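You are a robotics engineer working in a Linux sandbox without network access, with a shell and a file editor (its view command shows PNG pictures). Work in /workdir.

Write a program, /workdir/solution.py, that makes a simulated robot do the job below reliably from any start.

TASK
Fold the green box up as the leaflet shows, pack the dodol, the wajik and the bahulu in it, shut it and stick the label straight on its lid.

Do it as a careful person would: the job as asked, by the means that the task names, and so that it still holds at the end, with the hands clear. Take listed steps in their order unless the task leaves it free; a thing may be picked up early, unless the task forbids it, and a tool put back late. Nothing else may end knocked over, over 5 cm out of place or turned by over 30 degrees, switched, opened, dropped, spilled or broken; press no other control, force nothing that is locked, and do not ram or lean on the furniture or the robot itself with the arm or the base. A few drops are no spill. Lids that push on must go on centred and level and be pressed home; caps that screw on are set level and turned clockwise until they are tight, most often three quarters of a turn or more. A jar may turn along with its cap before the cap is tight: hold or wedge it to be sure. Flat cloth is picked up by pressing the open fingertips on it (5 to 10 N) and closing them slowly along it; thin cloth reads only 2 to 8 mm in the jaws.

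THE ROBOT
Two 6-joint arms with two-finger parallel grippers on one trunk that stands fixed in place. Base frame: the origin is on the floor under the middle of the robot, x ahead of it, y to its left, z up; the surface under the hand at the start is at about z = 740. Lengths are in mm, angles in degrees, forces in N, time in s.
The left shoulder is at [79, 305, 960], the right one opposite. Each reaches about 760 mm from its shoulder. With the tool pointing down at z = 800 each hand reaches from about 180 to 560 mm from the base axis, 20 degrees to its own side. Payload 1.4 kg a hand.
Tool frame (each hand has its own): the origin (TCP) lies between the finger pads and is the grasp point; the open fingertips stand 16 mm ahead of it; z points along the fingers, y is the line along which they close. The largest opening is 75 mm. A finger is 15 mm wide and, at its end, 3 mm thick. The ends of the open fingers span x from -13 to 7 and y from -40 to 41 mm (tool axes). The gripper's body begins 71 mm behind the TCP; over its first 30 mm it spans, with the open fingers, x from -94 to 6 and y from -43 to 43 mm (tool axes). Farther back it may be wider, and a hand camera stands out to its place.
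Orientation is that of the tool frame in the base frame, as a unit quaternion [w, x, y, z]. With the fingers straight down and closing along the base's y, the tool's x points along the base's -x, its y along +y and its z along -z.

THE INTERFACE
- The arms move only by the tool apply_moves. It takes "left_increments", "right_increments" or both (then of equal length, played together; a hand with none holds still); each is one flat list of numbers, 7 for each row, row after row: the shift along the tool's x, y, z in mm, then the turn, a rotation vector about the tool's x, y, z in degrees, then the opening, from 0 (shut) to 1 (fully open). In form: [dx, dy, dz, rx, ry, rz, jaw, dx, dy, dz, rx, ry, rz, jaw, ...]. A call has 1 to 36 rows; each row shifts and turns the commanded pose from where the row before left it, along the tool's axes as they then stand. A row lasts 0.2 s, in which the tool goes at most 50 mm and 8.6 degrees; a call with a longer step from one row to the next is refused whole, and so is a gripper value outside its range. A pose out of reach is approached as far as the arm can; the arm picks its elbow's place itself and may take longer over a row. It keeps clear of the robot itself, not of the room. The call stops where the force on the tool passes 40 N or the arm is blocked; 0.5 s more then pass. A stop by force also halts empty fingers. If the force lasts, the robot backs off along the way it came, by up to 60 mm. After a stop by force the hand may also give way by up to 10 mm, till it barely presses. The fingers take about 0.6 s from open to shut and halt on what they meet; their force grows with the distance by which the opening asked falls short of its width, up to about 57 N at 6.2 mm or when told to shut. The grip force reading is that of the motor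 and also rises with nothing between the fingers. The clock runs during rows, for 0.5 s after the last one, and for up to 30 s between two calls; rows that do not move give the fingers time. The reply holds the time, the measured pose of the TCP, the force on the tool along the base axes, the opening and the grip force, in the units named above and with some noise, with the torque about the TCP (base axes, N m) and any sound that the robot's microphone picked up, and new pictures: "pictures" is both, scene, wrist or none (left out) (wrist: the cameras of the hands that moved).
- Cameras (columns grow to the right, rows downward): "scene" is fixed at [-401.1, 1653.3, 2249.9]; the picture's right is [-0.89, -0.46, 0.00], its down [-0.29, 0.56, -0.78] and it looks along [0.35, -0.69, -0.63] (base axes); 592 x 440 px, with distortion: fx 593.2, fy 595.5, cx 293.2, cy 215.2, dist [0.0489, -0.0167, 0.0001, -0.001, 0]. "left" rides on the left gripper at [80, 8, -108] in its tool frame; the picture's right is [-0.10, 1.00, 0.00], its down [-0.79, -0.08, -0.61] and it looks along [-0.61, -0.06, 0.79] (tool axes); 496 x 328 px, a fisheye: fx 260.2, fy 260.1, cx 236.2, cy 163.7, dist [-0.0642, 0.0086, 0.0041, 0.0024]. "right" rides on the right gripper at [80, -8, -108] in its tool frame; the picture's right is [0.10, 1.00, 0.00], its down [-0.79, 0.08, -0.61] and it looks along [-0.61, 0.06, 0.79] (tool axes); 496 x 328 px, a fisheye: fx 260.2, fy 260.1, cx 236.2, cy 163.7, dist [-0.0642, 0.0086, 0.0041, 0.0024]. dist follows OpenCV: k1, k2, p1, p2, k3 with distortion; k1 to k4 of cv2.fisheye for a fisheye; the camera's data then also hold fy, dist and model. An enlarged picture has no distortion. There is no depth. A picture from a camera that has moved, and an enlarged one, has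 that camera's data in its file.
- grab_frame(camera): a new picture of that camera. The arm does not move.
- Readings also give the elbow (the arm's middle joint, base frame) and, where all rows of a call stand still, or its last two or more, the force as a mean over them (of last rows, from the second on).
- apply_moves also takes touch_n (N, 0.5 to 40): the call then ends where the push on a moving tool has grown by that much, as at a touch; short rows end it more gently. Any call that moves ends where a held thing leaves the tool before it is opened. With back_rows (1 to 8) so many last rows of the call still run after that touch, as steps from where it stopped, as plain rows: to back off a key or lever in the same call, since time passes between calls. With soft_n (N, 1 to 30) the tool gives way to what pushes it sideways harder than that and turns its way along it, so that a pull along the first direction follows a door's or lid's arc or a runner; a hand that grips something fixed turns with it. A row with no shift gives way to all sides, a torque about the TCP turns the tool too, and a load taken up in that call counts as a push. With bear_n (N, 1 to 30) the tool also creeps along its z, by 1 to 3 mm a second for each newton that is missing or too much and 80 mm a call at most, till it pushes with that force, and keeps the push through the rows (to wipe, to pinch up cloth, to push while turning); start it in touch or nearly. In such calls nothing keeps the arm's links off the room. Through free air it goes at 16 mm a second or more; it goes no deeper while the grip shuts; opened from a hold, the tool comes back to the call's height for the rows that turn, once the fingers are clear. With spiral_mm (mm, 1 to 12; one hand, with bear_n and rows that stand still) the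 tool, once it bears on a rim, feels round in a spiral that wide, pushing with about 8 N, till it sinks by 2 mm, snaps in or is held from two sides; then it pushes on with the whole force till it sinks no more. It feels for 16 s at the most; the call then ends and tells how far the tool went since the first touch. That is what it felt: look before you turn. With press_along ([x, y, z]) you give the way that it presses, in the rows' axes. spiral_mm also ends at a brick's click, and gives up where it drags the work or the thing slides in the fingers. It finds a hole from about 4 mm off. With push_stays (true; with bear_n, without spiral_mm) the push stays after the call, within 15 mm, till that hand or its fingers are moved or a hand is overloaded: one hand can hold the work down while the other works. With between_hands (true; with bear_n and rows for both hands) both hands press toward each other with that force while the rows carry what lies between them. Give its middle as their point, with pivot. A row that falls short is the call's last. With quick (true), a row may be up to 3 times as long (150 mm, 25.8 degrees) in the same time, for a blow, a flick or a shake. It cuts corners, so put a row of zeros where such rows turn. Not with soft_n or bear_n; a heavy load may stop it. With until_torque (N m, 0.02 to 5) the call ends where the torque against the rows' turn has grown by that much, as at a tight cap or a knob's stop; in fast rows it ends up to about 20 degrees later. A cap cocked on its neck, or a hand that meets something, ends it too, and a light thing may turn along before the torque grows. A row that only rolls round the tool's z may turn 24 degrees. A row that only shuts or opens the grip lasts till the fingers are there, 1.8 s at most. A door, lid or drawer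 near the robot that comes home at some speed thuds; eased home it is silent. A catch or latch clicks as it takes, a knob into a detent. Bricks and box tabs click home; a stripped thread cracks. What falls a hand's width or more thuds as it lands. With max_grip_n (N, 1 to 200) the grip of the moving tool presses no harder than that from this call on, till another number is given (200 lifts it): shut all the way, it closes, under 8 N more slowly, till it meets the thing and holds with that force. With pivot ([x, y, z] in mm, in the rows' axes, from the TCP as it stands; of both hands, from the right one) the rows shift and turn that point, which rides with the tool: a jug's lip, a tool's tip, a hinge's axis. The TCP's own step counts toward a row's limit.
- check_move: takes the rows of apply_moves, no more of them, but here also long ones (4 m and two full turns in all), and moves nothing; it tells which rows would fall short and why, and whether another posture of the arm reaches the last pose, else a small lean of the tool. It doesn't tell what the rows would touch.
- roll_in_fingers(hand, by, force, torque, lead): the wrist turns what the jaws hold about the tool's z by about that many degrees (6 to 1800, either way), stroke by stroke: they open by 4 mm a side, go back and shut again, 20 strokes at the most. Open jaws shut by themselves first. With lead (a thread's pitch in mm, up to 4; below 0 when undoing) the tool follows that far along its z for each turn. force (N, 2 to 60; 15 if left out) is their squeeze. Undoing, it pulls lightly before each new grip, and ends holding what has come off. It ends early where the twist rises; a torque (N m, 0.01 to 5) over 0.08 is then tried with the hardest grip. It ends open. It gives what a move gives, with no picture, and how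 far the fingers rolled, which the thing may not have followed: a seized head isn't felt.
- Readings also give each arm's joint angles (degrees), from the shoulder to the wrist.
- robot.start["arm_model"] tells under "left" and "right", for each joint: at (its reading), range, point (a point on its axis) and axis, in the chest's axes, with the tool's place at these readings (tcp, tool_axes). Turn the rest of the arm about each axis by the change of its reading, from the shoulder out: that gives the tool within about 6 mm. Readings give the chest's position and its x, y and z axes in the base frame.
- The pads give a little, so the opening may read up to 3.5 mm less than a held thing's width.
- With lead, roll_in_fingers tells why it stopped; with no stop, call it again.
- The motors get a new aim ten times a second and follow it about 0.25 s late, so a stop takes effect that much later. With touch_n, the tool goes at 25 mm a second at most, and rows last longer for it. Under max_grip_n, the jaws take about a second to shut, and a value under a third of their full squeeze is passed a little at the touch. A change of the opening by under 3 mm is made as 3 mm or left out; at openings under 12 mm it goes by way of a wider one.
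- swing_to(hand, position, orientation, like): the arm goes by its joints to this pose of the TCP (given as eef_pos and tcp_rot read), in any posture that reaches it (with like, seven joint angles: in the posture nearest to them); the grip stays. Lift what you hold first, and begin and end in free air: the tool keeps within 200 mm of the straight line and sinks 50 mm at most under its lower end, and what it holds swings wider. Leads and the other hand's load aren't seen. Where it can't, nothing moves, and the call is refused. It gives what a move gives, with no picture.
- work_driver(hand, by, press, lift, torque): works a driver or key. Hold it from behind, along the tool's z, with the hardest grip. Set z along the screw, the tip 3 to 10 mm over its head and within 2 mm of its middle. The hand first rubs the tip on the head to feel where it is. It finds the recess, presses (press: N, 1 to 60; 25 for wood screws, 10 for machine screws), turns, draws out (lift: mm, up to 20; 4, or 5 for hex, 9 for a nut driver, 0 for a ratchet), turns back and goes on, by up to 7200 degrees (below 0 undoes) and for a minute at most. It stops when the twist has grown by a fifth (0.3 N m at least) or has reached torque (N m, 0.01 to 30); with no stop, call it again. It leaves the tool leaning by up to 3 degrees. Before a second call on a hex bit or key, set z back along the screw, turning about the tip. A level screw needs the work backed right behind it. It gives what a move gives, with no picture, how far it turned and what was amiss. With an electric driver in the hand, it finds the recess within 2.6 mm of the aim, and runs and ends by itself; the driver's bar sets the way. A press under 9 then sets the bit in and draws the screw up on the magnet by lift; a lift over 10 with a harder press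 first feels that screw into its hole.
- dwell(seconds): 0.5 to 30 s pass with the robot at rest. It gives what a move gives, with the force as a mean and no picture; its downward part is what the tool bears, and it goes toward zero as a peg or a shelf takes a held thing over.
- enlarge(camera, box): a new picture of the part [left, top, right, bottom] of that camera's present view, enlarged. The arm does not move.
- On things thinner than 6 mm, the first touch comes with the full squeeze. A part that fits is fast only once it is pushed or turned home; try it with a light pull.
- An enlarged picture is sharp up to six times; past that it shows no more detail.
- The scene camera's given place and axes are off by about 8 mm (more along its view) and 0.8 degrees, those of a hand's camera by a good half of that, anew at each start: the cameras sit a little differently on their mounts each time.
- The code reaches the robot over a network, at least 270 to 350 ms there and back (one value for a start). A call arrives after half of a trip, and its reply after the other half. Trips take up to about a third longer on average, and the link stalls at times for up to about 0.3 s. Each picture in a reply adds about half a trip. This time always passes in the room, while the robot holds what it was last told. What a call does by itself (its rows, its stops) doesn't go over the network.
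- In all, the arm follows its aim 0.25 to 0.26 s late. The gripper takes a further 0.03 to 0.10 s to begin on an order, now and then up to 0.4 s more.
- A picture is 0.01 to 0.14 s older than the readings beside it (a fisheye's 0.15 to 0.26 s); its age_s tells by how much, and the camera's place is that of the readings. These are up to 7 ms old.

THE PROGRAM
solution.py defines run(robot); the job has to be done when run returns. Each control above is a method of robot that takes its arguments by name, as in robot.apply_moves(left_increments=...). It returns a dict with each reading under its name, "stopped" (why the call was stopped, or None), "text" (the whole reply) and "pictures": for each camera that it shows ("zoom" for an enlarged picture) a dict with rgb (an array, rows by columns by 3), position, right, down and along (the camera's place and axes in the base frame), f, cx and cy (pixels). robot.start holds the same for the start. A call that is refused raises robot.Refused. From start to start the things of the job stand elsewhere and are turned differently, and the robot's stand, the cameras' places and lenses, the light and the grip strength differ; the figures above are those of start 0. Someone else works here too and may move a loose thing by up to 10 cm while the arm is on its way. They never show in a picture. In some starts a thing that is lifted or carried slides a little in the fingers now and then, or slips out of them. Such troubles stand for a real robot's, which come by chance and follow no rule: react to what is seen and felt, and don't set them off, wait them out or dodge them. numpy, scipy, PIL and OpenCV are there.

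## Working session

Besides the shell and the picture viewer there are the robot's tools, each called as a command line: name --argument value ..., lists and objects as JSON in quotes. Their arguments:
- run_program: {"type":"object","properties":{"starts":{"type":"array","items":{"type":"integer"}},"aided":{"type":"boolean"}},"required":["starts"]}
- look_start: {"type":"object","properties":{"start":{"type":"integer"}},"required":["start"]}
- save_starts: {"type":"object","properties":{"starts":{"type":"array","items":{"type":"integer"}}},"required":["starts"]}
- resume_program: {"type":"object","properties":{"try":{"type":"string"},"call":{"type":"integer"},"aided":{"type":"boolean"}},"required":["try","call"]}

Start 0 reads:
t: 0.0
left_eef_pos: [339.7, 382.1, 955.6]
left_tcp_rot: [0.004, 0.004, 1.0, 0.005]
left_wrist_force: [-0.1, 0.3, 0.4]
left_moment: [-0.05, 0.0, 0.03]
left_grip_width: 75.0
left_gripper_force: 0.0
left_joint angles: [-13.9, 13.2, 0.0, 95.3, 71.0, 90.5, -14.4]
left_elbow: [138.0, 318.9, 1217.0]
right_eef_pos: [273.7, 26.8, 957.2]
right_tcp_rot: [0.009, -0.003, 1.0, 0.003]
right_wrist_force: [1.0, -0.5, 0.1]
right_moment: [-0.02, 0.01, 0.01]
right_grip_width: 75.0
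right_gripper_force: 0.1
right_joint angles: [52.0, 32.2, 0.0, 68.2, 78.7, 90.6, 51.6]
right_elbow: [159.0, -173.0, 1182.9]
chest position: [-0.2, -0.0, 960.1]
chest axes: [[1.0, 0.0, 0.0], [0.0, 1.0, 0.0], [0.0, 0.0, 1.0]]
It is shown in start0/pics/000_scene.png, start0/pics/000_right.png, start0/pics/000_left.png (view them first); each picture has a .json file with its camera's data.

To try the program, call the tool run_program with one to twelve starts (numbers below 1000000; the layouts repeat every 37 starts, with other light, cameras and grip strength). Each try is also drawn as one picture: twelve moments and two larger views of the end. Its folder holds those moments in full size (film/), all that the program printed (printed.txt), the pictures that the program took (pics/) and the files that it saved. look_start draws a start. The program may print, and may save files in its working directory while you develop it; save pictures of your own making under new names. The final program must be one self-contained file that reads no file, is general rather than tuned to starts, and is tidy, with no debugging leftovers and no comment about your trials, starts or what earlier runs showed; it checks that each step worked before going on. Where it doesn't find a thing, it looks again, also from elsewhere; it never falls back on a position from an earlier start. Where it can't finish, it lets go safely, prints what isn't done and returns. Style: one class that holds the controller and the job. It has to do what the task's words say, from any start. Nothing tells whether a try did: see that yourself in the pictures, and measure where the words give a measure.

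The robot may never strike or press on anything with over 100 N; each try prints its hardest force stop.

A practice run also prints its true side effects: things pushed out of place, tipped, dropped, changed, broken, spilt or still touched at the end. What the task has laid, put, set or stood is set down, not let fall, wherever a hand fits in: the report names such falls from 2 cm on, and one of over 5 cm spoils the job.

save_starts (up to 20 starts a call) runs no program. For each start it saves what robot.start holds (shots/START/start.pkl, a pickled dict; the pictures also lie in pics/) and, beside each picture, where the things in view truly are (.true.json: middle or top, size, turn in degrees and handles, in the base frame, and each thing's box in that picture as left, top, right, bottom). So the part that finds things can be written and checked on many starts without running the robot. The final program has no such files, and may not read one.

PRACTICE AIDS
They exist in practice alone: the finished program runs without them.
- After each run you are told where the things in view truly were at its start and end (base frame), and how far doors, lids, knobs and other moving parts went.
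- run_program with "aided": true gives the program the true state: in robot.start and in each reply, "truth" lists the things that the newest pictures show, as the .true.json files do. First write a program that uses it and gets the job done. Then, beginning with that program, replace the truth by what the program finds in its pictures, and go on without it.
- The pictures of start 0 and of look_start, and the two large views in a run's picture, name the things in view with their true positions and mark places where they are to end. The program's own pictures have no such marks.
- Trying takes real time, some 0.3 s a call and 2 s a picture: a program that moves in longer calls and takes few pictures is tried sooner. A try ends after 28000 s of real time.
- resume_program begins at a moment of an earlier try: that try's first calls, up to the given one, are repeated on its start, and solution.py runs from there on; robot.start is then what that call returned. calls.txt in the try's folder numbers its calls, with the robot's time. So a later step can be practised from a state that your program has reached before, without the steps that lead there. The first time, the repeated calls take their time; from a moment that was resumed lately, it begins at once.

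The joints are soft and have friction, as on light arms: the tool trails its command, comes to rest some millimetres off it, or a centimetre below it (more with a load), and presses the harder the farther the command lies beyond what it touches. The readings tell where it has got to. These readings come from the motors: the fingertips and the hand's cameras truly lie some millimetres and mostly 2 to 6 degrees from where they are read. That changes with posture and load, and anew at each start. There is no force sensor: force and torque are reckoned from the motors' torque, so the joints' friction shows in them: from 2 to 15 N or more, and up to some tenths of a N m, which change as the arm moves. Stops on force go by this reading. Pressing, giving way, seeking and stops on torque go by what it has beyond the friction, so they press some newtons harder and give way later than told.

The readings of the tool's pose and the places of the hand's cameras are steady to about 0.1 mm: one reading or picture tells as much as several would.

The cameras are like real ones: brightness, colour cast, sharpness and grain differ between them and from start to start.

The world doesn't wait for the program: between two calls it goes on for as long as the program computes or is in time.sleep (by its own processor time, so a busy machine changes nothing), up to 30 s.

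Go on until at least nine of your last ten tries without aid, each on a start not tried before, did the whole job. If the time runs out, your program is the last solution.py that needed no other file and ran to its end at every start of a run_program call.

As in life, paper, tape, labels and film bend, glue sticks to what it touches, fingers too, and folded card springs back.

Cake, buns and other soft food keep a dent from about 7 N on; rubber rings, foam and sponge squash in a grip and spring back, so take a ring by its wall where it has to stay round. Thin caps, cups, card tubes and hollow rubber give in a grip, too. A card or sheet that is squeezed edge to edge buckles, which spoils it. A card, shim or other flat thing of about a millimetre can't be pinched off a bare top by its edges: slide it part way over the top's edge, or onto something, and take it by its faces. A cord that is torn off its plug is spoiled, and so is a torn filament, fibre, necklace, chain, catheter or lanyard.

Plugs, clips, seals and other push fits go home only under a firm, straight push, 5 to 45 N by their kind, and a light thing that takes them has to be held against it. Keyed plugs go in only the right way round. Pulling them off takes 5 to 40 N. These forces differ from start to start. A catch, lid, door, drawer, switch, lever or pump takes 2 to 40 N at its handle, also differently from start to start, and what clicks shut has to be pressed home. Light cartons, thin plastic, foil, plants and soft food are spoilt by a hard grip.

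```bash
cd /workdir && ls -laR . | head -50 && cat start0/pics/*.json; nproc; free -g; python3 -c "import cv2, scipy, numpy, sys; print(cv2.__version__, scipy.__version__, numpy.__version__, sys.version)"
```

```text
.:
total 16
drwxr-xr-x  4 agent agent 4096 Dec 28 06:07 .
drwxr-xr-x 22 root  root  4096 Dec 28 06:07 ..
drwxr-xr-x  2 agent agent 4096 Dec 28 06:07 pics
drwxr-xr-x  3 agent agent 4096 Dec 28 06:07 start0

./pics:
total 8
drwxr-xr-x 2 agent agent 4096 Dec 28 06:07 .
drwxr-xr-x 4 agent agent 4096 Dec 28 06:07 ..

./start0:
total 12
drwxr-xr-x 3 agent agent 4096 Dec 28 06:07 .
drwxr-xr-x 4 agent agent 4096 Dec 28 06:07 ..
drwxr-xr-x 2 agent agent 4096 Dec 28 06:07 pics

./start0/pics:
total 896
drwxr-xr-x 2 agent agent   4096 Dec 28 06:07 .
drwxr-xr-x 3 agent agent   4096 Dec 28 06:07 ..
-rw-r--r-- 1 agent agent    272 Jan  1  1970 000_left.json
-rw-r--r-- 1 agent agent 237662 Jan  1  1970 000_left.png
-rw-r--r-- 1 agent agent    270 Jan  1  1970 000_right.json
-rw-r--r-- 1 agent agent 240655 Jan  1  1970 000_right.png
-rw-r--r-- 1 agent agent    277 Jan  1  1970 000_scene.json
-rw-r--r-- 1 agent agent 410719 Jan  1  1970 000_scene.png
{"position": [259.5, 389.4, 1063.5], "right": [0.1072, 0.9941, 0.0125], "down": [0.7828, -0.0921, 0.6154], "along": [0.613, -0.0562, -0.7881], "f": 260.2, "cx": 236.2, "cy": 163.7, "fy": 260.1, "dist": [-0.0642, 0.0086, 0.0041, 0.0024], "model": "fisheye", "age_s": 0.169}{"position": [191.7, 17.7, 1063.0], "right": [-0.104, 0.9946, 0.0054], "down": [0.7765, 0.0778, 0.6254], "along": [0.6216, 0.0693, -0.7803], "f": 260.2, "cx": 236.2, "cy": 163.7, "fy": 260.1, "dist": [-0.0642, 0.0086, 0.0041, 0.0024], "model": "fisheye", "age_s": 0.178}{"position": [-401.1, 1653.3, 2249.9], "right": [-0.8896, -0.4568, 0.0], "down": [-0.2879, 0.5608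, -0.7763], "along": [0.3546, -0.6906, -0.6303], "f": 593.2, "cx": 293.2, "cy": 215.2, "fy": 595.5, "dist": [0.0489, -0.0167, 0.0001, -0.001, 0], "model": "radial", "age_s": 0.056}2
               total        used        free      shared  buff/cache   available
Mem:               3           0           3           0           0           3
Swap:              0           0           0
4.12.0 1.16.1 2.3.5 3.13.15 (main, Aug  5 2026, 12:25:43) [GCC 15.3.0]
```

View /workdir/start0/pics/000_scene.png

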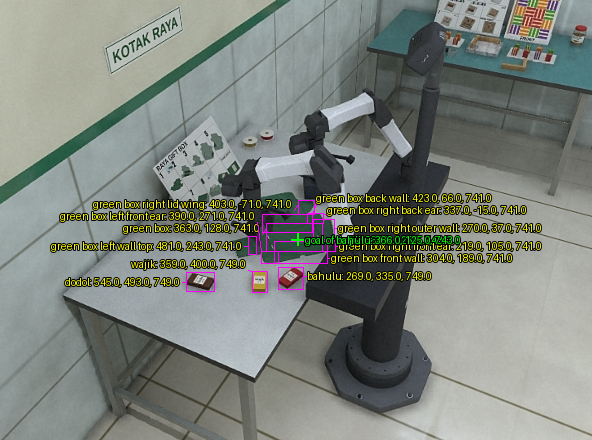

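View /workdir/start0/pics/000_right.png

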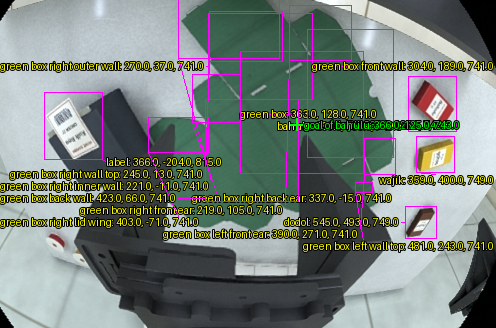

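View /workdir/start0/pics/000_left.png

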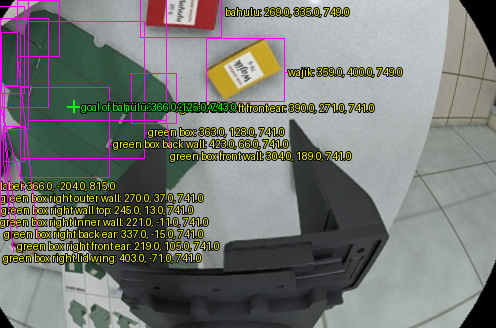

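save_starts --starts '[0,1,2,3,4,5,6,7,8,9,10,11,12,13,14,15,16,17,18,19]'

```text
shots/0: start.pkl, pics/000_scene.true.json, pics/000_right.true.json, pics/000_left.true.json
shots/1: start.pkl, pics/000_scene.true.json, pics/000_right.true.json, pics/000_left.true.json
shots/2: start.pkl, pics/000_scene.true.json, pics/000_right.true.json, pics/000_left.true.json
shots/3: start.pkl, pics/000_scene.true.json, pics/000_right.true.json, pics/000_left.true.json
shots/4: start.pkl, pics/000_scene.true.json, pics/000_right.true.json, pics/000_left.true.json
shots/5: start.pkl, pics/000_scene.true.json, pics/000_right.true.json, pics/000_left.true.json
shots/6: start.pkl, pics/000_scene.true.json, pics/000_right.true.json, pics/000_left.true.json
shots/7: start.pkl, pics/000_scene.true.json, pics/000_right.true.json, pics/000_left.true.json
shots/8: start.pkl, pics/000_scene.true.json, pics/000_right.true.json, pics/000_left.true.json
shots/9: start.pkl, pics/000_scene.true.json, pics/000_right.true.json, pics/000_left.true.json
shots/10: start.pkl, pics/000_scene.true.json, pics/000_right.true.json, pics/000_left.true.json
shots/11: start.pkl, pics/000_scene.true.json, pics/000_right.true.json, pics/000_left.true.json
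shots/12: start.pkl, pics/000_scene.true.json, pics/000_right.true.json, pics/000_left.true.json
shots/13: start.pkl, pics/000_scene.true.json, pics/000_right.true.json, pics/000_left.true.json
shots/14: start.pkl, pics/000_scene.true.json, pics/000_right.true.json, pics/000_left.true.json
shots/15: start.pkl, pics/000_scene.true.json, pics/000_right.true.json, pics/000_left.true.json
shots/16: start.pkl, pics/000_scene.true.json, pics/000_right.true.json, pics/000_left.true.json
shots/17: start.pkl, pics/000_scene.true.json, pics/000_right.true.json, pics/000_left.true.json
shots/18: start.pkl, pics/000_scene.true.json, pics/000_right.true.json, pics/000_left.true.json
shots/19: start.pkl, pics/000_scene.true.json, pics/000_right.true.json, pics/000_left.true.json
```

```bash
cd /workdir && ls -R shots/0 && for f in shots/0/pics/*.true.json; do echo $f; cat $f; echo; done; python3 -c "
import pickle
d=pickle.load(open('shots/0/start.pkl','rb'))
for k,v in d.items():
    if k=='pictures':
        for c,p in v.items(): print(c,{a:(b if a!='rgb' else b.shape) for a,b in p.items()})
    else: print(k,repr(v))
"
```

```text
shots/0:
pics
start.pkl

shots/0/pics:
000_left.json
000_left.png
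000_left.true.json
000_right.json
000_right.png
000_right.true.json
000_scene.json
000_scene.png
000_scene.true.json
shots/0/pics/000_left.true.json
{"time_s": 0.0, "things": [{"name": "green box", "centre": [363.0, 128.0, 741.0], "size": [196.0, 108.0, 3.0], "yaw": -136.0, "tilt": 0, "foot_top_z": [740.0, 743.0], "box": [20, 21, 144, 158]}, {"name": "dodol", "centre": [545.0, 493.0, 749.0], "size": [46.0, 85.0, 18.0], "yaw": -83.0, "tilt": 0, "foot_top_z": [740.0, 758.0]}, {"name": "green box inside", "top": [366.0, 125.0, 743.0], "size": [152.0, 81.0], "yaw": -136.0}, {"name": "wajik", "centre": [359.0, 400.0, 749.0], "size": [46.0, 85.0, 18.0], "yaw": -155.0, "tilt": 0, "foot_top_z": [740.0, 758.0], "box": [206, 38, 284, 101]}, {"name": "bahulu", "centre": [269.0, 335.0, 749.0], "size": [46.0, 85.0, 18.0], "yaw": -15.0, "tilt": 0, "foot_top_z": [740.0, 758.0], "box": [140, -16, 221, 37]}, {"name": "label", "centre": [366.0, -204.0, 815.0], "size": [60.0, 80.0, 0.0], "yaw": -61.0, "tilt": 0, "foot_top_z": [815.0, 816.0], "box": [-43, 139, -25, 174]}, {"name": "green box right outer wall", "centre": [270.0, 37.0, 741.0], "moves": "turns", "axis": [-0.7, 0.72, 0.0], "pivot": [293.0, 59.0, 741.0], "now": -0.0, "shut_open": [90.0, 0.0], "box": [0, 18, 48, 107]}, {"name": "green box right wall top", "centre": [245.0, 13.0, 741.0], "moves": "turns", "axis": [-0.7, 0.72, 0.0], "pivot": [248.0, 15.0, 741.0], "now": 0.0, "shut_open": [90.0, 0.0], "box": [1, 32, 17, 85]}, {"name": "green box right inner wall", "centre": [221.0, -11.0, 741.0], "handles": [[204.0, -28.0, 741.0]], "moves": "turns", "axis": [-0.7, 0.72, 0.0], "pivot": [243.0, 10.0, 741.0], "now": 0.0, "shut_open": [90.0, 0.0], "box": [-25, 6, 24, 93]}, {"name": "green box right back ear", "centre": [337.0, -15.0, 741.0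], "handles": [[321.0, -25.0, 741.0]], "moves": "turns", "axis": [-0.7, 0.72, 0.0], "pivot": [355.0, 0.0, 741.0], "now": 0.0, "shut_open": [90.0, 0.0], "box": [4, 86, 28, 129]}, {"name": "green box right front ear", "centre": [219.0, 105.0, 741.0], "handles": [[209.0, 90.0, 741.0]], "moves": "turns", "axis": [-0.7, 0.72, 0.0], "pivot": [235.0, 123.0, 741.0], "now": -0.0, "shut_open": [90.0, 0.0], "box": [17, 0, 59, 56]}, {"name": "green box left front ear", "centre": [390.0, 271.0, 741.0], "handles": [[405.0, 281.0, 741.0]], "moves": "turns", "axis": [0.7, -0.72, 0.0], "pivot": [371.0, 256.0, 741.0], "now": -0.0, "shut_open": [90.0, 0.0], "box": [131, 73, 176, 123]}, {"name": "green box right lid wing", "centre": [403.0, -71.0, 741.0], "handles": [[394.0, -94.0, 741.0]], "moves": "turns", "axis": [-0.7, 0.72, 0.0], "pivot": [418.0, -53.0, 741.0], "now": 0.0, "shut_open": [90.0, 0.0], "box": [3, 126, 24, 161]}, {"name": "green box back wall", "centre": [423.0, 66.0, 741.0], "moves": "turns", "axis": [-0.72, -0.7, 0.0], "pivot": [401.0, 89.0, 741.0], "now": -0.0, "shut_open": [90.0, 0.0], "box": [20, 87, 109, 177]}, {"name": "green box front wall", "centre": [304.0, 189.0, 741.0], "moves": "turns", "axis": [0.72, 0.7, 0.0], "pivot": [326.0, 166.0, 741.0], "now": 0.0, "shut_open": [90.0, 0.0], "box": [28, -16, 166, 120]}, {"name": "green box left wall top", "centre": [481.0, 243.0, 741.0], "moves": "turns", "axis": [0.7, -0.72, 0.0], "pivot": [479.0, 240.0, 741.0], "now": 0.0, "shut_open": [90.0, 0.0]}]}
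shots/0/pics/000_right.true.json
{"time_s": 0.0, "things": [{"name": "green box", "centre": [363.0, 128.0, 741.0], "size": [196.0, 108.0, 3.0], "yaw": -136.0, "tilt": 0, "foot_top_z": [740.0, 743.0], "box": [240, 51, 363, 173]}, {"name": "dodol", "centre": [545.0, 493.0, 749.0], "size": [46.0, 85.0, 18.0], "yaw": -83.0, "tilt": 0, "foot_top_z": [740.0, 758.0], "box": [405, 206, 436, 238]}, {"name": "green box inside", "top": [366.0, 125.0, 743.0], "size": [152.0, 81.0], "yaw": -136.0}, {"name": "wajik", "centre": [359.0, 400.0, 749.0], "size": [46.0, 85.0, 18.0], "yaw": -155.0, "tilt": 0, "foot_top_z": [740.0, 758.0], "box": [416, 136, 454, 172]}, {"name": "bahulu", "centre": [269.0, 335.0, 749.0], "size": [46.0, 85.0, 18.0], "yaw": -15.0, "tilt": 0, "foot_top_z": [740.0, 758.0], "box": [408, 76, 456, 131]}, {"name": "label", "centre": [366.0, -204.0, 815.0], "size": [60.0, 80.0, 0.0], "yaw": -61.0, "tilt": 0, "foot_top_z": [815.0, 816.0], "box": [44, 92, 102, 159]}, {"name": "green box right outer wall", "centre": [270.0, 37.0, 741.0], "moves": "turns", "axis": [-0.7, 0.72, 0.0], "pivot": [293.0, 59.0, 741.0], "now": -0.0, "shut_open": [90.0, 0.0], "box": [208, 13, 312, 99]}, {"name": "green box right wall top", "centre": [245.0, 13.0, 741.0], "moves": "turns", "axis": [-0.7, 0.72, 0.0], "pivot": [248.0, 15.0, 741.0], "now": 0.0, "shut_open": [90.0, 0.0], "box": [209, 11, 282, 61]}, {"name": "green box right inner wall", "centre": [221.0, -11.0, 741.0], "handles": [[204.0, -28.0, 741.0]], "moves": "turns", "axis": [-0.7, 0.72, 0.0], "pivot": [243.0, 10.0, 741.0], "now": 0.0, "shut_open": [90.0, 0.0], "box": [178, -23, 279, 58]}, {"name": "green box right back ear", "centre": [337.0, -15.0, 741.0], "handles": [[321.0, -25.0, 741.0]], "moves": "turns", "axis": [-0.7, 0.72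, 0.0], "pivot": [355.0, 0.0, 741.0], "now": 0.0, "shut_open": [90.0, 0.0], "box": [192, 74, 240, 122]}, {"name": "green box right front ear", "centre": [219.0, 105.0, 741.0], "handles": [[209.0, 90.0, 741.0]], "moves": "turns", "axis": [-0.7, 0.72, 0.0], "pivot": [235.0, 123.0, 741.0], "now": -0.0, "shut_open": [90.0, 0.0], "box": [289, 5, 351, 60]}, {"name": "green box left front ear", "centre": [390.0, 271.0, 741.0], "handles": [[405.0, 281.0, 741.0]], "moves": "turns", "axis": [0.7, -0.72, 0.0], "pivot": [371.0, 256.0, 741.0], "now": -0.0, "shut_open": [90.0, 0.0], "box": [364, 138, 395, 174]}, {"name": "green box right lid wing", "centre": [403.0, -71.0, 741.0], "handles": [[394.0, -94.0, 741.0]], "moves": "turns", "axis": [-0.7, 0.72, 0.0], "pivot": [418.0, -53.0, 741.0], "now": 0.0, "shut_open": [90.0, 0.0], "box": [148, 117, 208, 152]}, {"name": "green box back wall", "centre": [423.0, 66.0, 741.0], "moves": "turns", "axis": [-0.72, -0.7, 0.0], "pivot": [401.0, 89.0, 741.0], "now": -0.0, "shut_open": [90.0, 0.0], "box": [205, 99, 298, 201]}, {"name": "green box front wall", "centre": [304.0, 189.0, 741.0], "moves": "turns", "axis": [0.72, 0.7, 0.0], "pivot": [326.0, 166.0, 741.0], "now": 0.0, "shut_open": [90.0, 0.0], "box": [307, 29, 393, 157]}, {"name": "green box left wall top", "centre": [481.0, 243.0, 741.0], "moves": "turns", "axis": [0.7, -0.72, 0.0], "pivot": [479.0, 240.0, 741.0], "now": 0.0, "shut_open": [90.0, 0.0], "box": [355, 182, 372, 192]}]}
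shots/0/pics/000_scene.true.json
{"time_s": 0.0, "things": [{"name": "green box", "centre": [363.0, 128.0, 741.0], "size": [196.0, 108.0, 3.0], "yaw": -136.0, "tilt": 0, "foot_top_z": [740.0, 743.0], "box": [266, 223, 322, 251]}, {"name": "dodol", "centre": [545.0, 493.0, 749.0], "size": [46.0, 85.0, 18.0], "yaw": -83.0, "tilt": 0, "foot_top_z": [740.0, 758.0], "box": [186, 272, 214, 291]}, {"name": "green box inside", "top": [366.0, 125.0, 743.0], "size": [152.0, 81.0], "yaw": -136.0}, {"name": "wajik", "centre": [359.0, 400.0, 749.0], "size": [46.0, 85.0, 18.0], "yaw": -155.0, "tilt": 0, "foot_top_z": [740.0, 758.0], "box": [252, 271, 267, 292]}, {"name": "bahulu", "centre": [269.0, 335.0, 749.0], "size": [46.0, 85.0, 18.0], "yaw": -15.0, "tilt": 0, "foot_top_z": [740.0, 758.0], "box": [278, 267, 303, 289]}, {"name": "label", "centre": [366.0, -204.0, 815.0], "size": [60.0, 80.0, 0.0], "yaw": -61.0, "tilt": 0, "foot_top_z": [815.0, 816.0]}, {"name": "green box right outer wall", "centre": [270.0, 37.0, 741.0], "moves": "turns", "axis": [-0.7, 0.72, 0.0], "pivot": [293.0, 59.0, 741.0], "now": -0.0, "shut_open": [90.0, 0.0], "box": [313, 219, 334, 241]}, {"name": "green box right wall top", "centre": [245.0, 13.0, 741.0], "moves": "turns", "axis": [-0.7, 0.72, 0.0], "pivot": [248.0, 15.0, 741.0], "now": 0.0, "shut_open": [90.0, 0.0]}, {"name": "green box right inner wall", "centre": [221.0, -11.0, 741.0], "handles": [[204.0, -28.0, 741.0]], "moves": "turns", "axis": [-0.7, 0.72, 0.0], "pivot": [243.0, 10.0, 741.0], "now": 0.0, "shut_open": [90.0, 0.0]}, {"name": "green box right back ear", "centre": [337.0, -15.0, 741.0], "handles": [[321.0, -25.0, 741.0]], "moves": "turns", "axis": [-0.7, 0.72, 0.0], "pivot": [355.0, 0.0, 741.0], "now": 0.0, "shut_open": [90.0, 0.0], "box":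 [307, 213, 323, 223]}, {"name": "green box right front ear", "centre": [219.0, 105.0, 741.0], "handles": [[209.0, 90.0, 741.0]], "moves": "turns", "axis": [-0.7, 0.72, 0.0], "pivot": [235.0, 123.0, 741.0], "now": -0.0, "shut_open": [90.0, 0.0], "box": [322, 239, 335, 251]}, {"name": "green box left front ear", "centre": [390.0, 271.0, 741.0], "handles": [[405.0, 281.0, 741.0]], "moves": "turns", "axis": [0.7, -0.72, 0.0], "pivot": [371.0, 256.0, 741.0], "now": -0.0, "shut_open": [90.0, 0.0], "box": [261, 251, 278, 263]}, {"name": "green box right lid wing", "centre": [403.0, -71.0, 741.0], "handles": [[394.0, -94.0, 741.0]], "moves": "turns", "axis": [-0.7, 0.72, 0.0], "pivot": [418.0, -53.0, 741.0], "now": 0.0, "shut_open": [90.0, 0.0], "box": [298, 200, 314, 214]}, {"name": "green box back wall", "centre": [423.0, 66.0, 741.0], "moves": "turns", "axis": [-0.72, -0.7, 0.0], "pivot": [401.0, 89.0, 741.0], "now": -0.0, "shut_open": [90.0, 0.0], "box": [262, 214, 312, 232]}, {"name": "green box front wall", "centre": [304.0, 189.0, 741.0], "moves": "turns", "axis": [0.72, 0.7, 0.0], "pivot": [326.0, 166.0, 741.0], "now": 0.0, "shut_open": [90.0, 0.0], "box": [274, 241, 327, 263]}, {"name": "green box left wall top", "centre": [481.0, 243.0, 741.0], "moves": "turns", "axis": [0.7, -0.72, 0.0], "pivot": [479.0, 240.0, 741.0], "now": 0.0, "shut_open": [90.0, 0.0], "box": [248, 236, 256, 254]}]}
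stopped None
text 't: 0.0\nleft_eef_pos: [339.7, 382.1, 955.6]\nleft_tcp_rot: [0.004, 0.004, 1.0, 0.005]\nleft_wrist_force: [-0.1, 0.3, 0.4]\nleft_moment: [-0.05, 0.0, 0.03]\nleft_grip_width: 75.0\nleft_gripper_force: 0.0\nleft_joint angles: [-13.9, 13.2, 0.0, 95.3, 71.0, 90.5, -14.4]\nleft_elbow: [138.0, 318.9, 1217.0]\nright_eef_pos: [273.7, 26.8, 957.2]\nright_tcp_rot: [0.009, -0.003, 1.0, 0.003]\nright_wrist_force: [1.0, -0.5, 0.1]\nright_moment: [-0.02, 0.01, 0.01]\nright_grip_width: 75.0\nright_gripper_force: 0.1\nright_joint angles: [52.0, 32.2, 0.0, 68.2, 78.7, 90.6, 51.6]\nright_elbow: [159.0, -173.0, 1182.9]\nchest position: [-0.2, -0.0, 960.1]\nchest axes: [[1.0, 0.0, 0.0], [0.0, 1.0, 0.0], [0.0, 0.0, 1.0]]'
t 0.0
left_eef_pos [339.7, 382.1, 955.6]
left_tcp_rot [0.004, 0.004, 1.0, 0.005]
left_wrist_force [-0.1, 0.3, 0.4]
left_moment [-0.05, 0.0, 0.03]
left_grip_width 75.0
left_gripper_force 0.0
left_joint angles [-13.9, 13.2, 0.0, 95.3, 71.0, 90.5, -14.4]
left_elbow [138.0, 318.9, 1217.0]
right_eef_pos [273.7, 26.8, 957.2]
right_tcp_rot [0.009, -0.003, 1.0, 0.003]
right_wrist_force [1.0, -0.5, 0.1]
right_moment [-0.02, 0.01, 0.01]
right_grip_width 75.0
right_gripper_force 0.1
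right_joint angles [52.0, 32.2, 0.0, 68.2, 78.7, 90.6, 51.6]
right_elbow [159.0, -173.0, 1182.9]
chest position [-0.2, -0.0, 960.1]
chest axes [[1.0, 0.0, 0.0], [0.0, 1.0, 0.0], [0.0, 0.0, 1.0]]
scene {'position': array([-401.1, 1653.3, 2249.9]), 'right': array([-0.8896, -0.4568,  0.    ]), 'down': array([-0.2879,  0.5608, -0.7763]), 'along': array([ 0.3546, -0.6906, -0.6303]), 'f': 593.2, 'cx': 293.2, 'cy': 215.2, 'fy': 595.5, 'dist': array([ 0.0489, -0.0167,  0.0001, -0.001 ,  0.    ]), 'model': 'radial', 'age_s': 0.056, 'rgb': (440, 592, 3)}
right {'position': array([ 191.7,   17.7, 1063. ]), 'right': array([-0.104 ,  0.9946,  0.0054]), 'down': array([0.7765, 0.0778, 0.6254]), 'along': array([ 0.6216,  0.0693, -0.7803]), 'f': 260.2, 'cx': 236.2, 'cy': 163.7, 'fy': 260.1, 'dist': array([-0.0642,  0.0086,  0.0041,  0.0024]), 'model': 'fisheye', 'age_s': 0.178, 'rgb': (328, 496, 3)}
left {'position': array([ 259.5,  389.4, 1063.5]), 'right': array([0.1072, 0.9941, 0.0125]), 'down': array([ 0.7828, -0.0921,  0.6154]), 'along': array([ 0.613 , -0.0562, -0.7881]), 'f': 260.2, 'cx': 236.2, 'cy': 163.7, 'fy': 260.1, 'dist': array([-0.0642,  0.0086,  0.0041,  0.0024]), 'model': 'fisheye', 'age_s': 0.169, 'rgb': (328, 496, 3)}
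arm_model {'left': {'at': [-13.86, 13.22, 0.0, 95.28, 70.98, 90.53, -14.4], 'range': [[-148.0, 173.0], [-88.0, 118.0], [0.0, 0.0], [2.0, 175.0], [-88.0, 88.0], [2.0, 178.0], [-118.0, 118.0]], 'point': [[60.0, 300.0, -40.9], [79.4, 304.8, 0.0], [79.4, 304.8, 0.0], [138.0, 319.2, 257.0], [382.1, 379.5, 236.2], [421.1, 389.1, 162.5], [383.0, 380.1, 126.9]], 'axis': [[0.0, 0.0, -1.0], [-0.2396, 0.9709, 0.0], [0.0, 0.0, 0.0], [-0.2396, 0.9709, 0.0], [-0.2396, 0.9709, 0.0], [0.9708, 0.2396, 0.0091], [-0.0066, -0.0112, 0.9999]], 'slides': [False, False, False, False, False, False, False], 'tcp': [339.9, 381.9, -4.4], 'tool_axes': [[-0.9999, 0.0094, -0.0065], [0.0093, 0.9999, 0.0113], [0.0066, 0.0112, -0.9999]]}, 'right': {'at': [52.0, 32.23, 0.0, 68.16, 78.71, 90.57, 51.57], 'range': [[-148.0, 173.0], [-88.0, 118.0], [0.0, 0.0], [2.0, 175.0], [-88.0, 88.0], [2.0, 178.0], [-118.0, 118.0]], 'point': [[60.0, -300.0, -40.9], [72.3, -284.2, 0.0], [72.3, -284.2, 0.0], [159.0, -173.3, 223.3], [314.0, 25.2, 238.1], [339.0, 57.2, 164.8], [315.3, 26.3, 128.9]], 'axis': [[0.0, 0.0, 1.0], [-0.7881, 0.6156, 0.0], [0.0, 0.0, 0.0], [-0.7881, 0.6156, 0.0], [-0.7881, 0.6156, 0.0], [-0.6155, -0.788, -0.0157], [0.0175, 0.0062, -0.9998]], 'slides': [False, False, False, False, False, False, False], 'tcp': [273.6, 26.8, -2.9], 'tool_axes': [[-0.9998, -0.0075, -0.0176], [-0.0076, 1.0, 0.0061], [0.0175, 0.0062, -0.9998]]}}
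```

```bash
cd /workdir && mkdir -p v && cat > mont.py <<'E'
import sys, cv2, numpy as np
def mont(files, out, cols=2, scale=1.0, labels=None):
    ims=[cv2.imread(f) if isinstance(f,str) else f for f in files]
    ims=[cv2.resize(i,None,fx=scale,fy=scale,interpolation=cv2.INTER_CUBIC if scale>1 else cv2.INTER_AREA) for i in ims]
    h=max(i.shape[0] for i in ims); w=max(i.shape[1] for i in ims)
    rows=(len(ims)+cols-1)//cols
    M=np.zeros((rows*h,cols*w,3),np.uint8)
    for k,i in enumerate(ims):
        r,c=divmod(k,cols); i=i.copy()
        t=labels[k] if labels else (files[k].split('/')[-1] if isinstance(files[k],str) else str(k))
        cv2.putText(i,str(t),(4,14),0,0.45,(0,255,255),1,cv2.LINE_AA)
        M[r*h:r*h+i.shape[0],c*w:c*w+i.shape[1]]=i
    cv2.imwrite(out,M)
if __name__=='__main__':
    mont(sys.argv[4:],sys.argv[1],int(sys.argv[2]),float(sys.argv[3]))
E
python3 - <<'E'
from mont import *
mont([f'shots/{i}/pics/000_scene.png' for i in range(0,9)],'v/a.png',3,1.0,labels=list(range(9)))
mont([f'shots/0/pics/000_{c}.png' for c in ('left','right')],'v/b.png',2,1.8)
E
```

```text
(no output)
```

View /workdir/v/a.png

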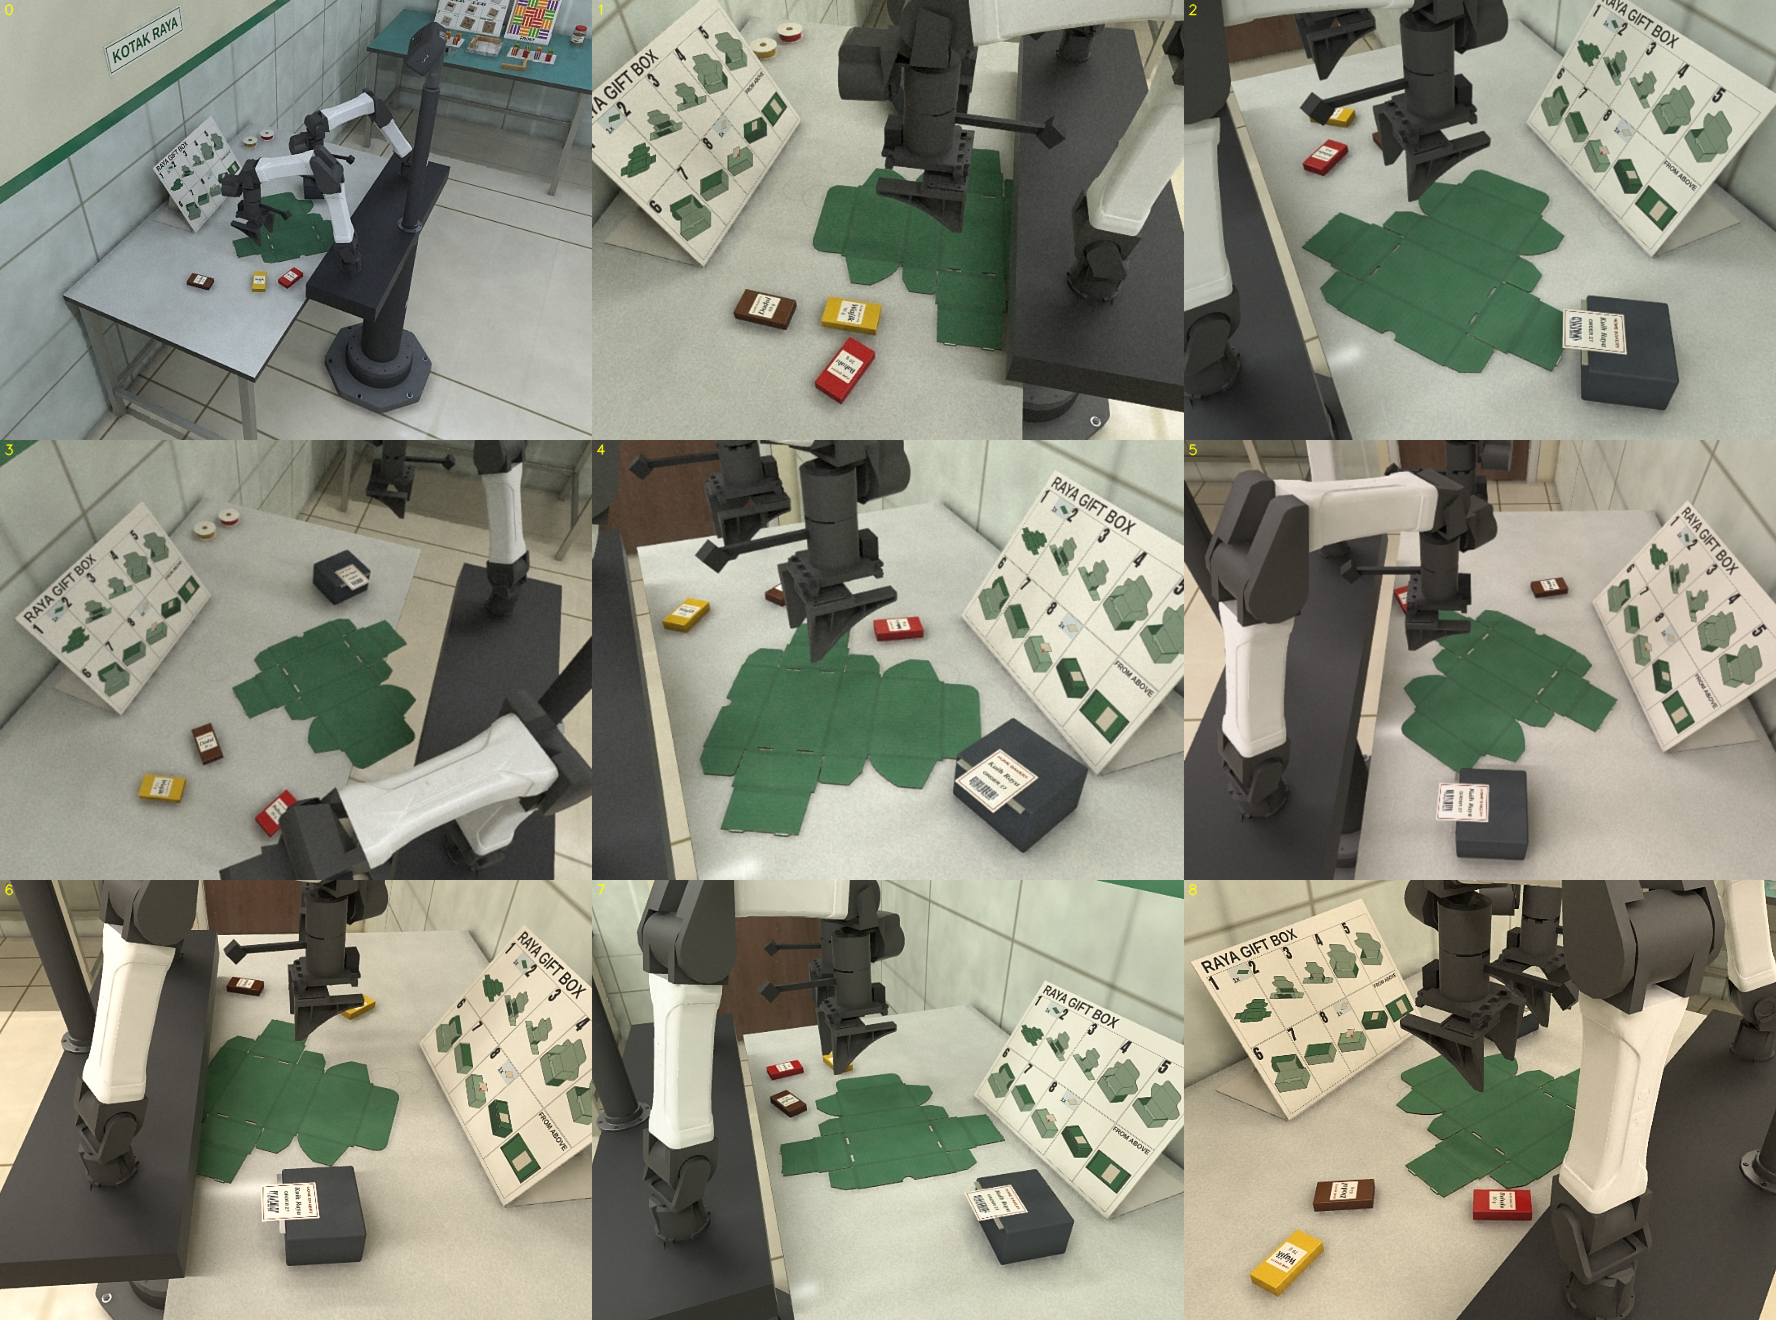

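View /workdir/v/b.png

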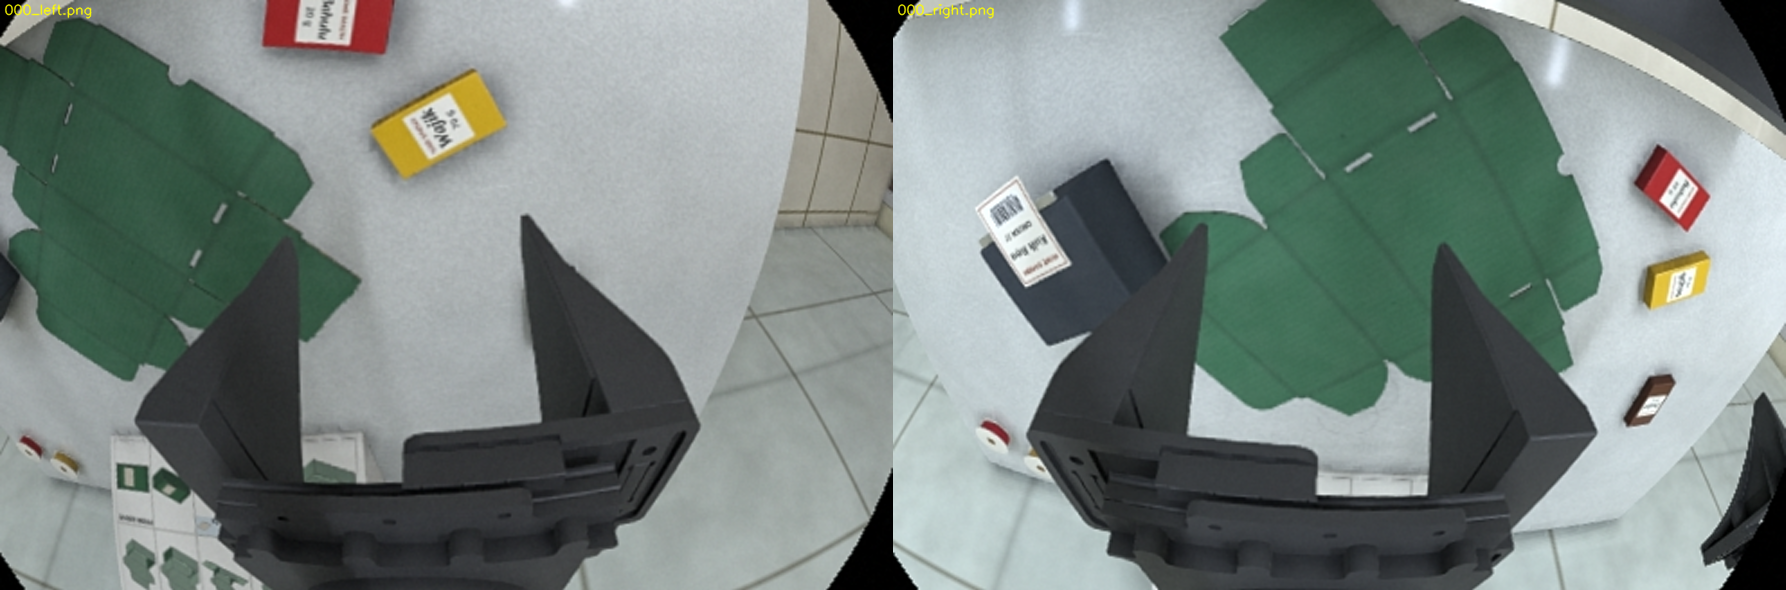

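```bash
cd /workdir && python3 - <<'E'
import json,glob,pickle
for i in range(20):
    T={}
    for f in glob.glob(f'shots/{i}/pics/*.true.json'):
        for t in json.load(open(f))['things']: T[t['name']]=t
    d=pickle.load(open(f'shots/{i}/start.pkl','rb'))
    s=f'{i:2d} '
    for n in ['green box','dodol','wajik','bahulu','label']:
        if n in T: s+=f"{n[:5]} {[int(x) for x in T[n]['centre']]} {T[n]['yaw']:.0f} | "
    print(s, T['green box']['size'], T['dodol']['size'] if 'dodol' in T else '', T['label']['size'] if 'label' in T else '')
    print('     ',d['left_eef_pos'],d['right_eef_pos'],d['chest position'],d['pictures']['scene']['position'], [k for k in T if not k.startswith('green box ') and k not in ['green box','dodol','wajik','bahulu','label']])
E
python3 - <<'E'
from mont import *
mont([f'shots/{i}/pics/000_scene.png' for i in range(9,18)],'v/a.png',3,1.0,labels=list(range(9,18)))
E
```

```text
 0 green [363, 128, 741] -136 | dodol [545, 493, 749] -83 | wajik [359, 400, 749] -155 | bahul [269, 335, 749] -15 | label [366, -204, 815] -61 |  [196.0, 108.0, 3.0] [46.0, 85.0, 18.0] [60.0, 80.0, 0.0]
      [339.7, 382.1, 955.6] [273.7, 26.8, 957.2] [-0.2, -0.0, 960.1] [-401.1 1653.3 2249.9] []
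 1 green [222, 133, 741] -87 | dodol [528, 363, 749] -94 | wajik [393, 349, 749] 90 | bahul [381, 437, 749] -22 | label [340, -264, 815] -61 |  [196.0, 108.0, 3.0] [46.0, 85.0, 18.0] [60.0, 80.0, 0.0]
      [254.3, 305.1, 986.5] [269.6, 34.5, 957.0] [0.1, 0.1, 960.1] [ 264.7  781.9 1460.1] []
 2 green [368, -205, 741] -57 | dodol [448, 173, 749] 96 | wajik [352, 300, 749] -130 | bahul [301, 168, 749] 129 | label [506, -430, 815] -124 |  [196.0, 108.0, 3.0] [46.0, 85.0, 18.0] [60.0, 80.0, 0.0]
      [314.1, 109.5, 986.7] [336.1, -208.5, 985.1] [-0.1, 0.1, 960.1] [ 180.2 -739.7 1450.4] []
 3 green [425, -61, 741] 50 | dodol [594, 240, 749] -135 | wajik [632, 362, 749] 104 | bahul [391, 324, 749] 154 | label [432, -320, 815] -127 |  [196.0, 108.0, 3.0] [46.0, 85.0, 18.0] [60.0, 80.0, 0.0]
      [240.7, 488.7, 987.1] [351.2, -487.3, 956.8] [0.1, -0.0, 959.8] [ 262.4  606.9 1666.2] ['label feeder']
 4 green [366, -59, 741] -118 | dodol [441, 276, 749] -58 | wajik [244, 259, 749] -40 | bahul [591, 73, 749] 77 | label [532, -352, 815] -72 |  [196.0, 108.0, 3.0] [46.0, 85.0, 18.0] [60.0, 80.0, 0.0]
      [316.6, 113.3, 955.8] [355.9, -171.9, 956.5] [0.1, 0.0, 960.0] [ 217.9 -741.4 1350. ] []
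 5 green [461, 50, 741] 141 | dodol [574, 288, 749] 101 | wajik [310, 352, 749] 12 | bahul [222, 249, 749] -156 | label [351, -298, 815] -94 |  [196.0, 108.0, 3.0] [46.0, 85.0, 18.0] [60.0, 80.0, 0.0]
      [314.0, 238.2, 955.5] [269.1, -39.6, 956.9] [-0.1, -0.2, 960.1] [ 352.2 -618.6 1528.8] []
 6 green [251, -17, 741] -112 | dodol [228, 349, 749] 73 | wajik [493, 248, 749] -53 | bahul [380, 325, 749] -139 | label [304, -338, 815] -89 |  [196.0, 108.0, 3.0] [46.0, 85.0, 18.0] [60.0, 80.0, 0.0]
      [359.4, 226.2, 956.0] [323.8, -86.6, 956.8] [0.1, -0.0, 959.9] [ 282.8 -746.9 1422. ] []
 7 green [438, -87, 741] -5 | dodol [251, 119, 749] -156 | wajik [406, 273, 749] -165 | bahul [267, 279, 749] 99 | label [509, -365, 815] -96 |  [196.0, 108.0, 3.0] [46.0, 85.0, 18.0] [60.0, 80.0, 0.0]
      [349.5, 188.1, 956.4] [307.9, -127.8, 992.2] [0.1, 0.2, 959.9] [ 169.8 -824.2 1362.5] []
 8 green [349, -46, 741] -103 | dodol [472, 275, 749] -50 | wajik [443, 404, 749] 6 | bahul [268, 157, 749] 124 | label [525, -305, 815] -103 |  [196.0, 108.0, 3.0] [46.0, 85.0, 18.0] [60.0, 80.0, 0.0]
      [275.9, 183.2, 997.5] [325.4, -81.5, 956.0] [-0.0, -0.1, 959.9] [ -58.   681.1 1364.5] []
 9 green [311, 24, 741] -86 | dodol [483, 202, 749] -97 | wajik [446, 346, 749] 127 | bahul [280, 440, 749] -47 | label [361, -349, 815] -69 |  [196.0, 108.0, 3.0] [46.0, 85.0, 18.0] [60.0, 80.0, 0.0]
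      [286.1, 263.9, 986.7] [267.9, -47.5, 956.9] [0.0, 0.0, 960.1] [ 173.6 -709.4 1443.4] []
10 green [325, 72, 741] -140 | dodol [526, 366, 749] 51 | wajik [304, 327, 749] 10 | bahul [213, 289, 749] -162 | label [324, -292, 815] -114 |  [196.0, 108.0, 3.0] [46.0, 85.0, 18.0] [60.0, 80.0, 0.0]
      [317.7, 338.0, 955.8] [273.4, -30.2, 985.5] [-0.0, -0.1, 960.2] [ 232.9 -556.4 1612.3] []
11 green [369, 140, 741] -171 | dodol [607, 324, 749] 45 | wajik [220, 339, 749] -152 | bahul [440, 397, 749] -84 | label [254, -271, 815] -84 |  [196.0, 108.0, 3.0] [46.0, 85.0, 18.0] [60.0, 80.0, 0.0]
      [362.5, 334.2, 955.8] [271.8, 12.9, 983.1] [-0.1, 0.1, 960.0] [ -144.  -1276.7  1806.4] []
12 green [389, 88, 741] 53 | dodol [639, 388, 749] -169 | wajik [425, 375, 749] 19 | bahul [635, 276, 749] -15 | label [564, -211, 815] -70 |  [196.0, 108.0, 3.0] [46.0, 85.0, 18.0] [60.0, 80.0, 0.0]
      [367.0, 302.1, 955.8] [301.3, -391.9, 956.0] [-0.1, -0.0, 959.9] [ 171.4  941.8 1790.9] []
13 green [419, 20, 741] 156 | dodol [578, 381, 749] 107 | wajik [562, 247, 749] 161 | bahul [400, 222, 749] 97 | label [435, -444, 815] -57 |  [196.0, 108.0, 3.0] [46.0, 85.0, 18.0] [60.0, 80.0, 0.0]
      [367.9, 250.8, 956.4] [315.3, -113.3, 955.7] [-0.2, 0.1, 960.1] [  196.3 -1105.7  1625.1] []
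14 green [283, -23, 741] -118 | dodol [352, 327, 749] 154 | wajik [370, 463, 749] -123 | bahul [229, 311, 749] 44 | label [302, -341, 815] -126 |  [196.0, 108.0, 3.0] [46.0, 85.0, 18.0] [60.0, 80.0, 0.0]
      [333.8, 269.8, 955.8] [300.2, -391.6, 953.1] [-0.2, 0.1, 960.2] [-477.8 -718.1 2187. ] ['label feeder']
15 green [514, 98, 741] 135 | dodol [667, 267, 749] 68 | wajik [398, 494, 749] -56 | bahul [487, 371, 749] -44 | label [536, -284, 815] -66 |  [196.0, 108.0, 3.0] [46.0, 85.0, 18.0] [60.0, 80.0, 0.0]
      [307.9, 250.4, 955.1] [270.7, -22.0, 984.3] [0.1, 0.1, 959.9] [ 420.  -630.1 1454. ] []
16 green [541, 69, 741] 121 | dodol [671, 373, 749] 31 | wajik [449, 377, 749] -13 | bahul [334, 316, 749] -56 | label [558, -236, 815] -126 |  [196.0, 108.0, 3.0] [46.0, 85.0, 18.0] [60.0, 80.0, 0.0]
      [313.5, 303.5, 1016.7] [271.5, -22.7, 956.8] [0.1, 0.0, 959.9] [ 220.1 -639.1 1473.9] []
17 green [524, 63, 741] 72 | dodol [525, 402, 749] 42 | wajik [394, 534, 749] -65 | bahul [310, 282, 749] 92 | label [388, -309, 815] -50 |  [196.0, 108.0, 3.0] [46.0, 85.0, 18.0] [60.0, 80.0, 0.0]
      [313.0, 243.2, 955.8] [271.9, -41.2, 955.8] [-0.1, -0.1, 960.1] [  26.9 -606.2 1423.9] []
18 green [440, -18, 741] -63 | dodol [582, 296, 749] 52 | wajik [715, 310, 749] 29 | bahul [460, 468, 749] 62 | label [489, -323, 815] -64 |  [196.0, 108.0, 3.0] [46.0, 85.0, 18.0] [60.0, 80.0, 0.0]
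      [346.7, 267.3, 955.7] [287.2, -420.3, 952.7] [-0.2, -0.0, 959.9] [-353.7 1095.6 1996.5] ['label feeder']
19 green [343, 121, 741] -106 | dodol [522, 490, 749] 60 | wajik [497, 344, 749] 119 | bahul [410, 464, 749] -160 | label [550, -291, 815] -87 |  [196.0, 108.0, 3.0] [46.0, 85.0, 18.0] [60.0, 80.0, 0.0]
      [321.9, 366.6, 1000.7] [272.2, 4.4, 957.2] [-0.1, 0.0, 959.9] [-596.5 -766.5 1954.4] []
```

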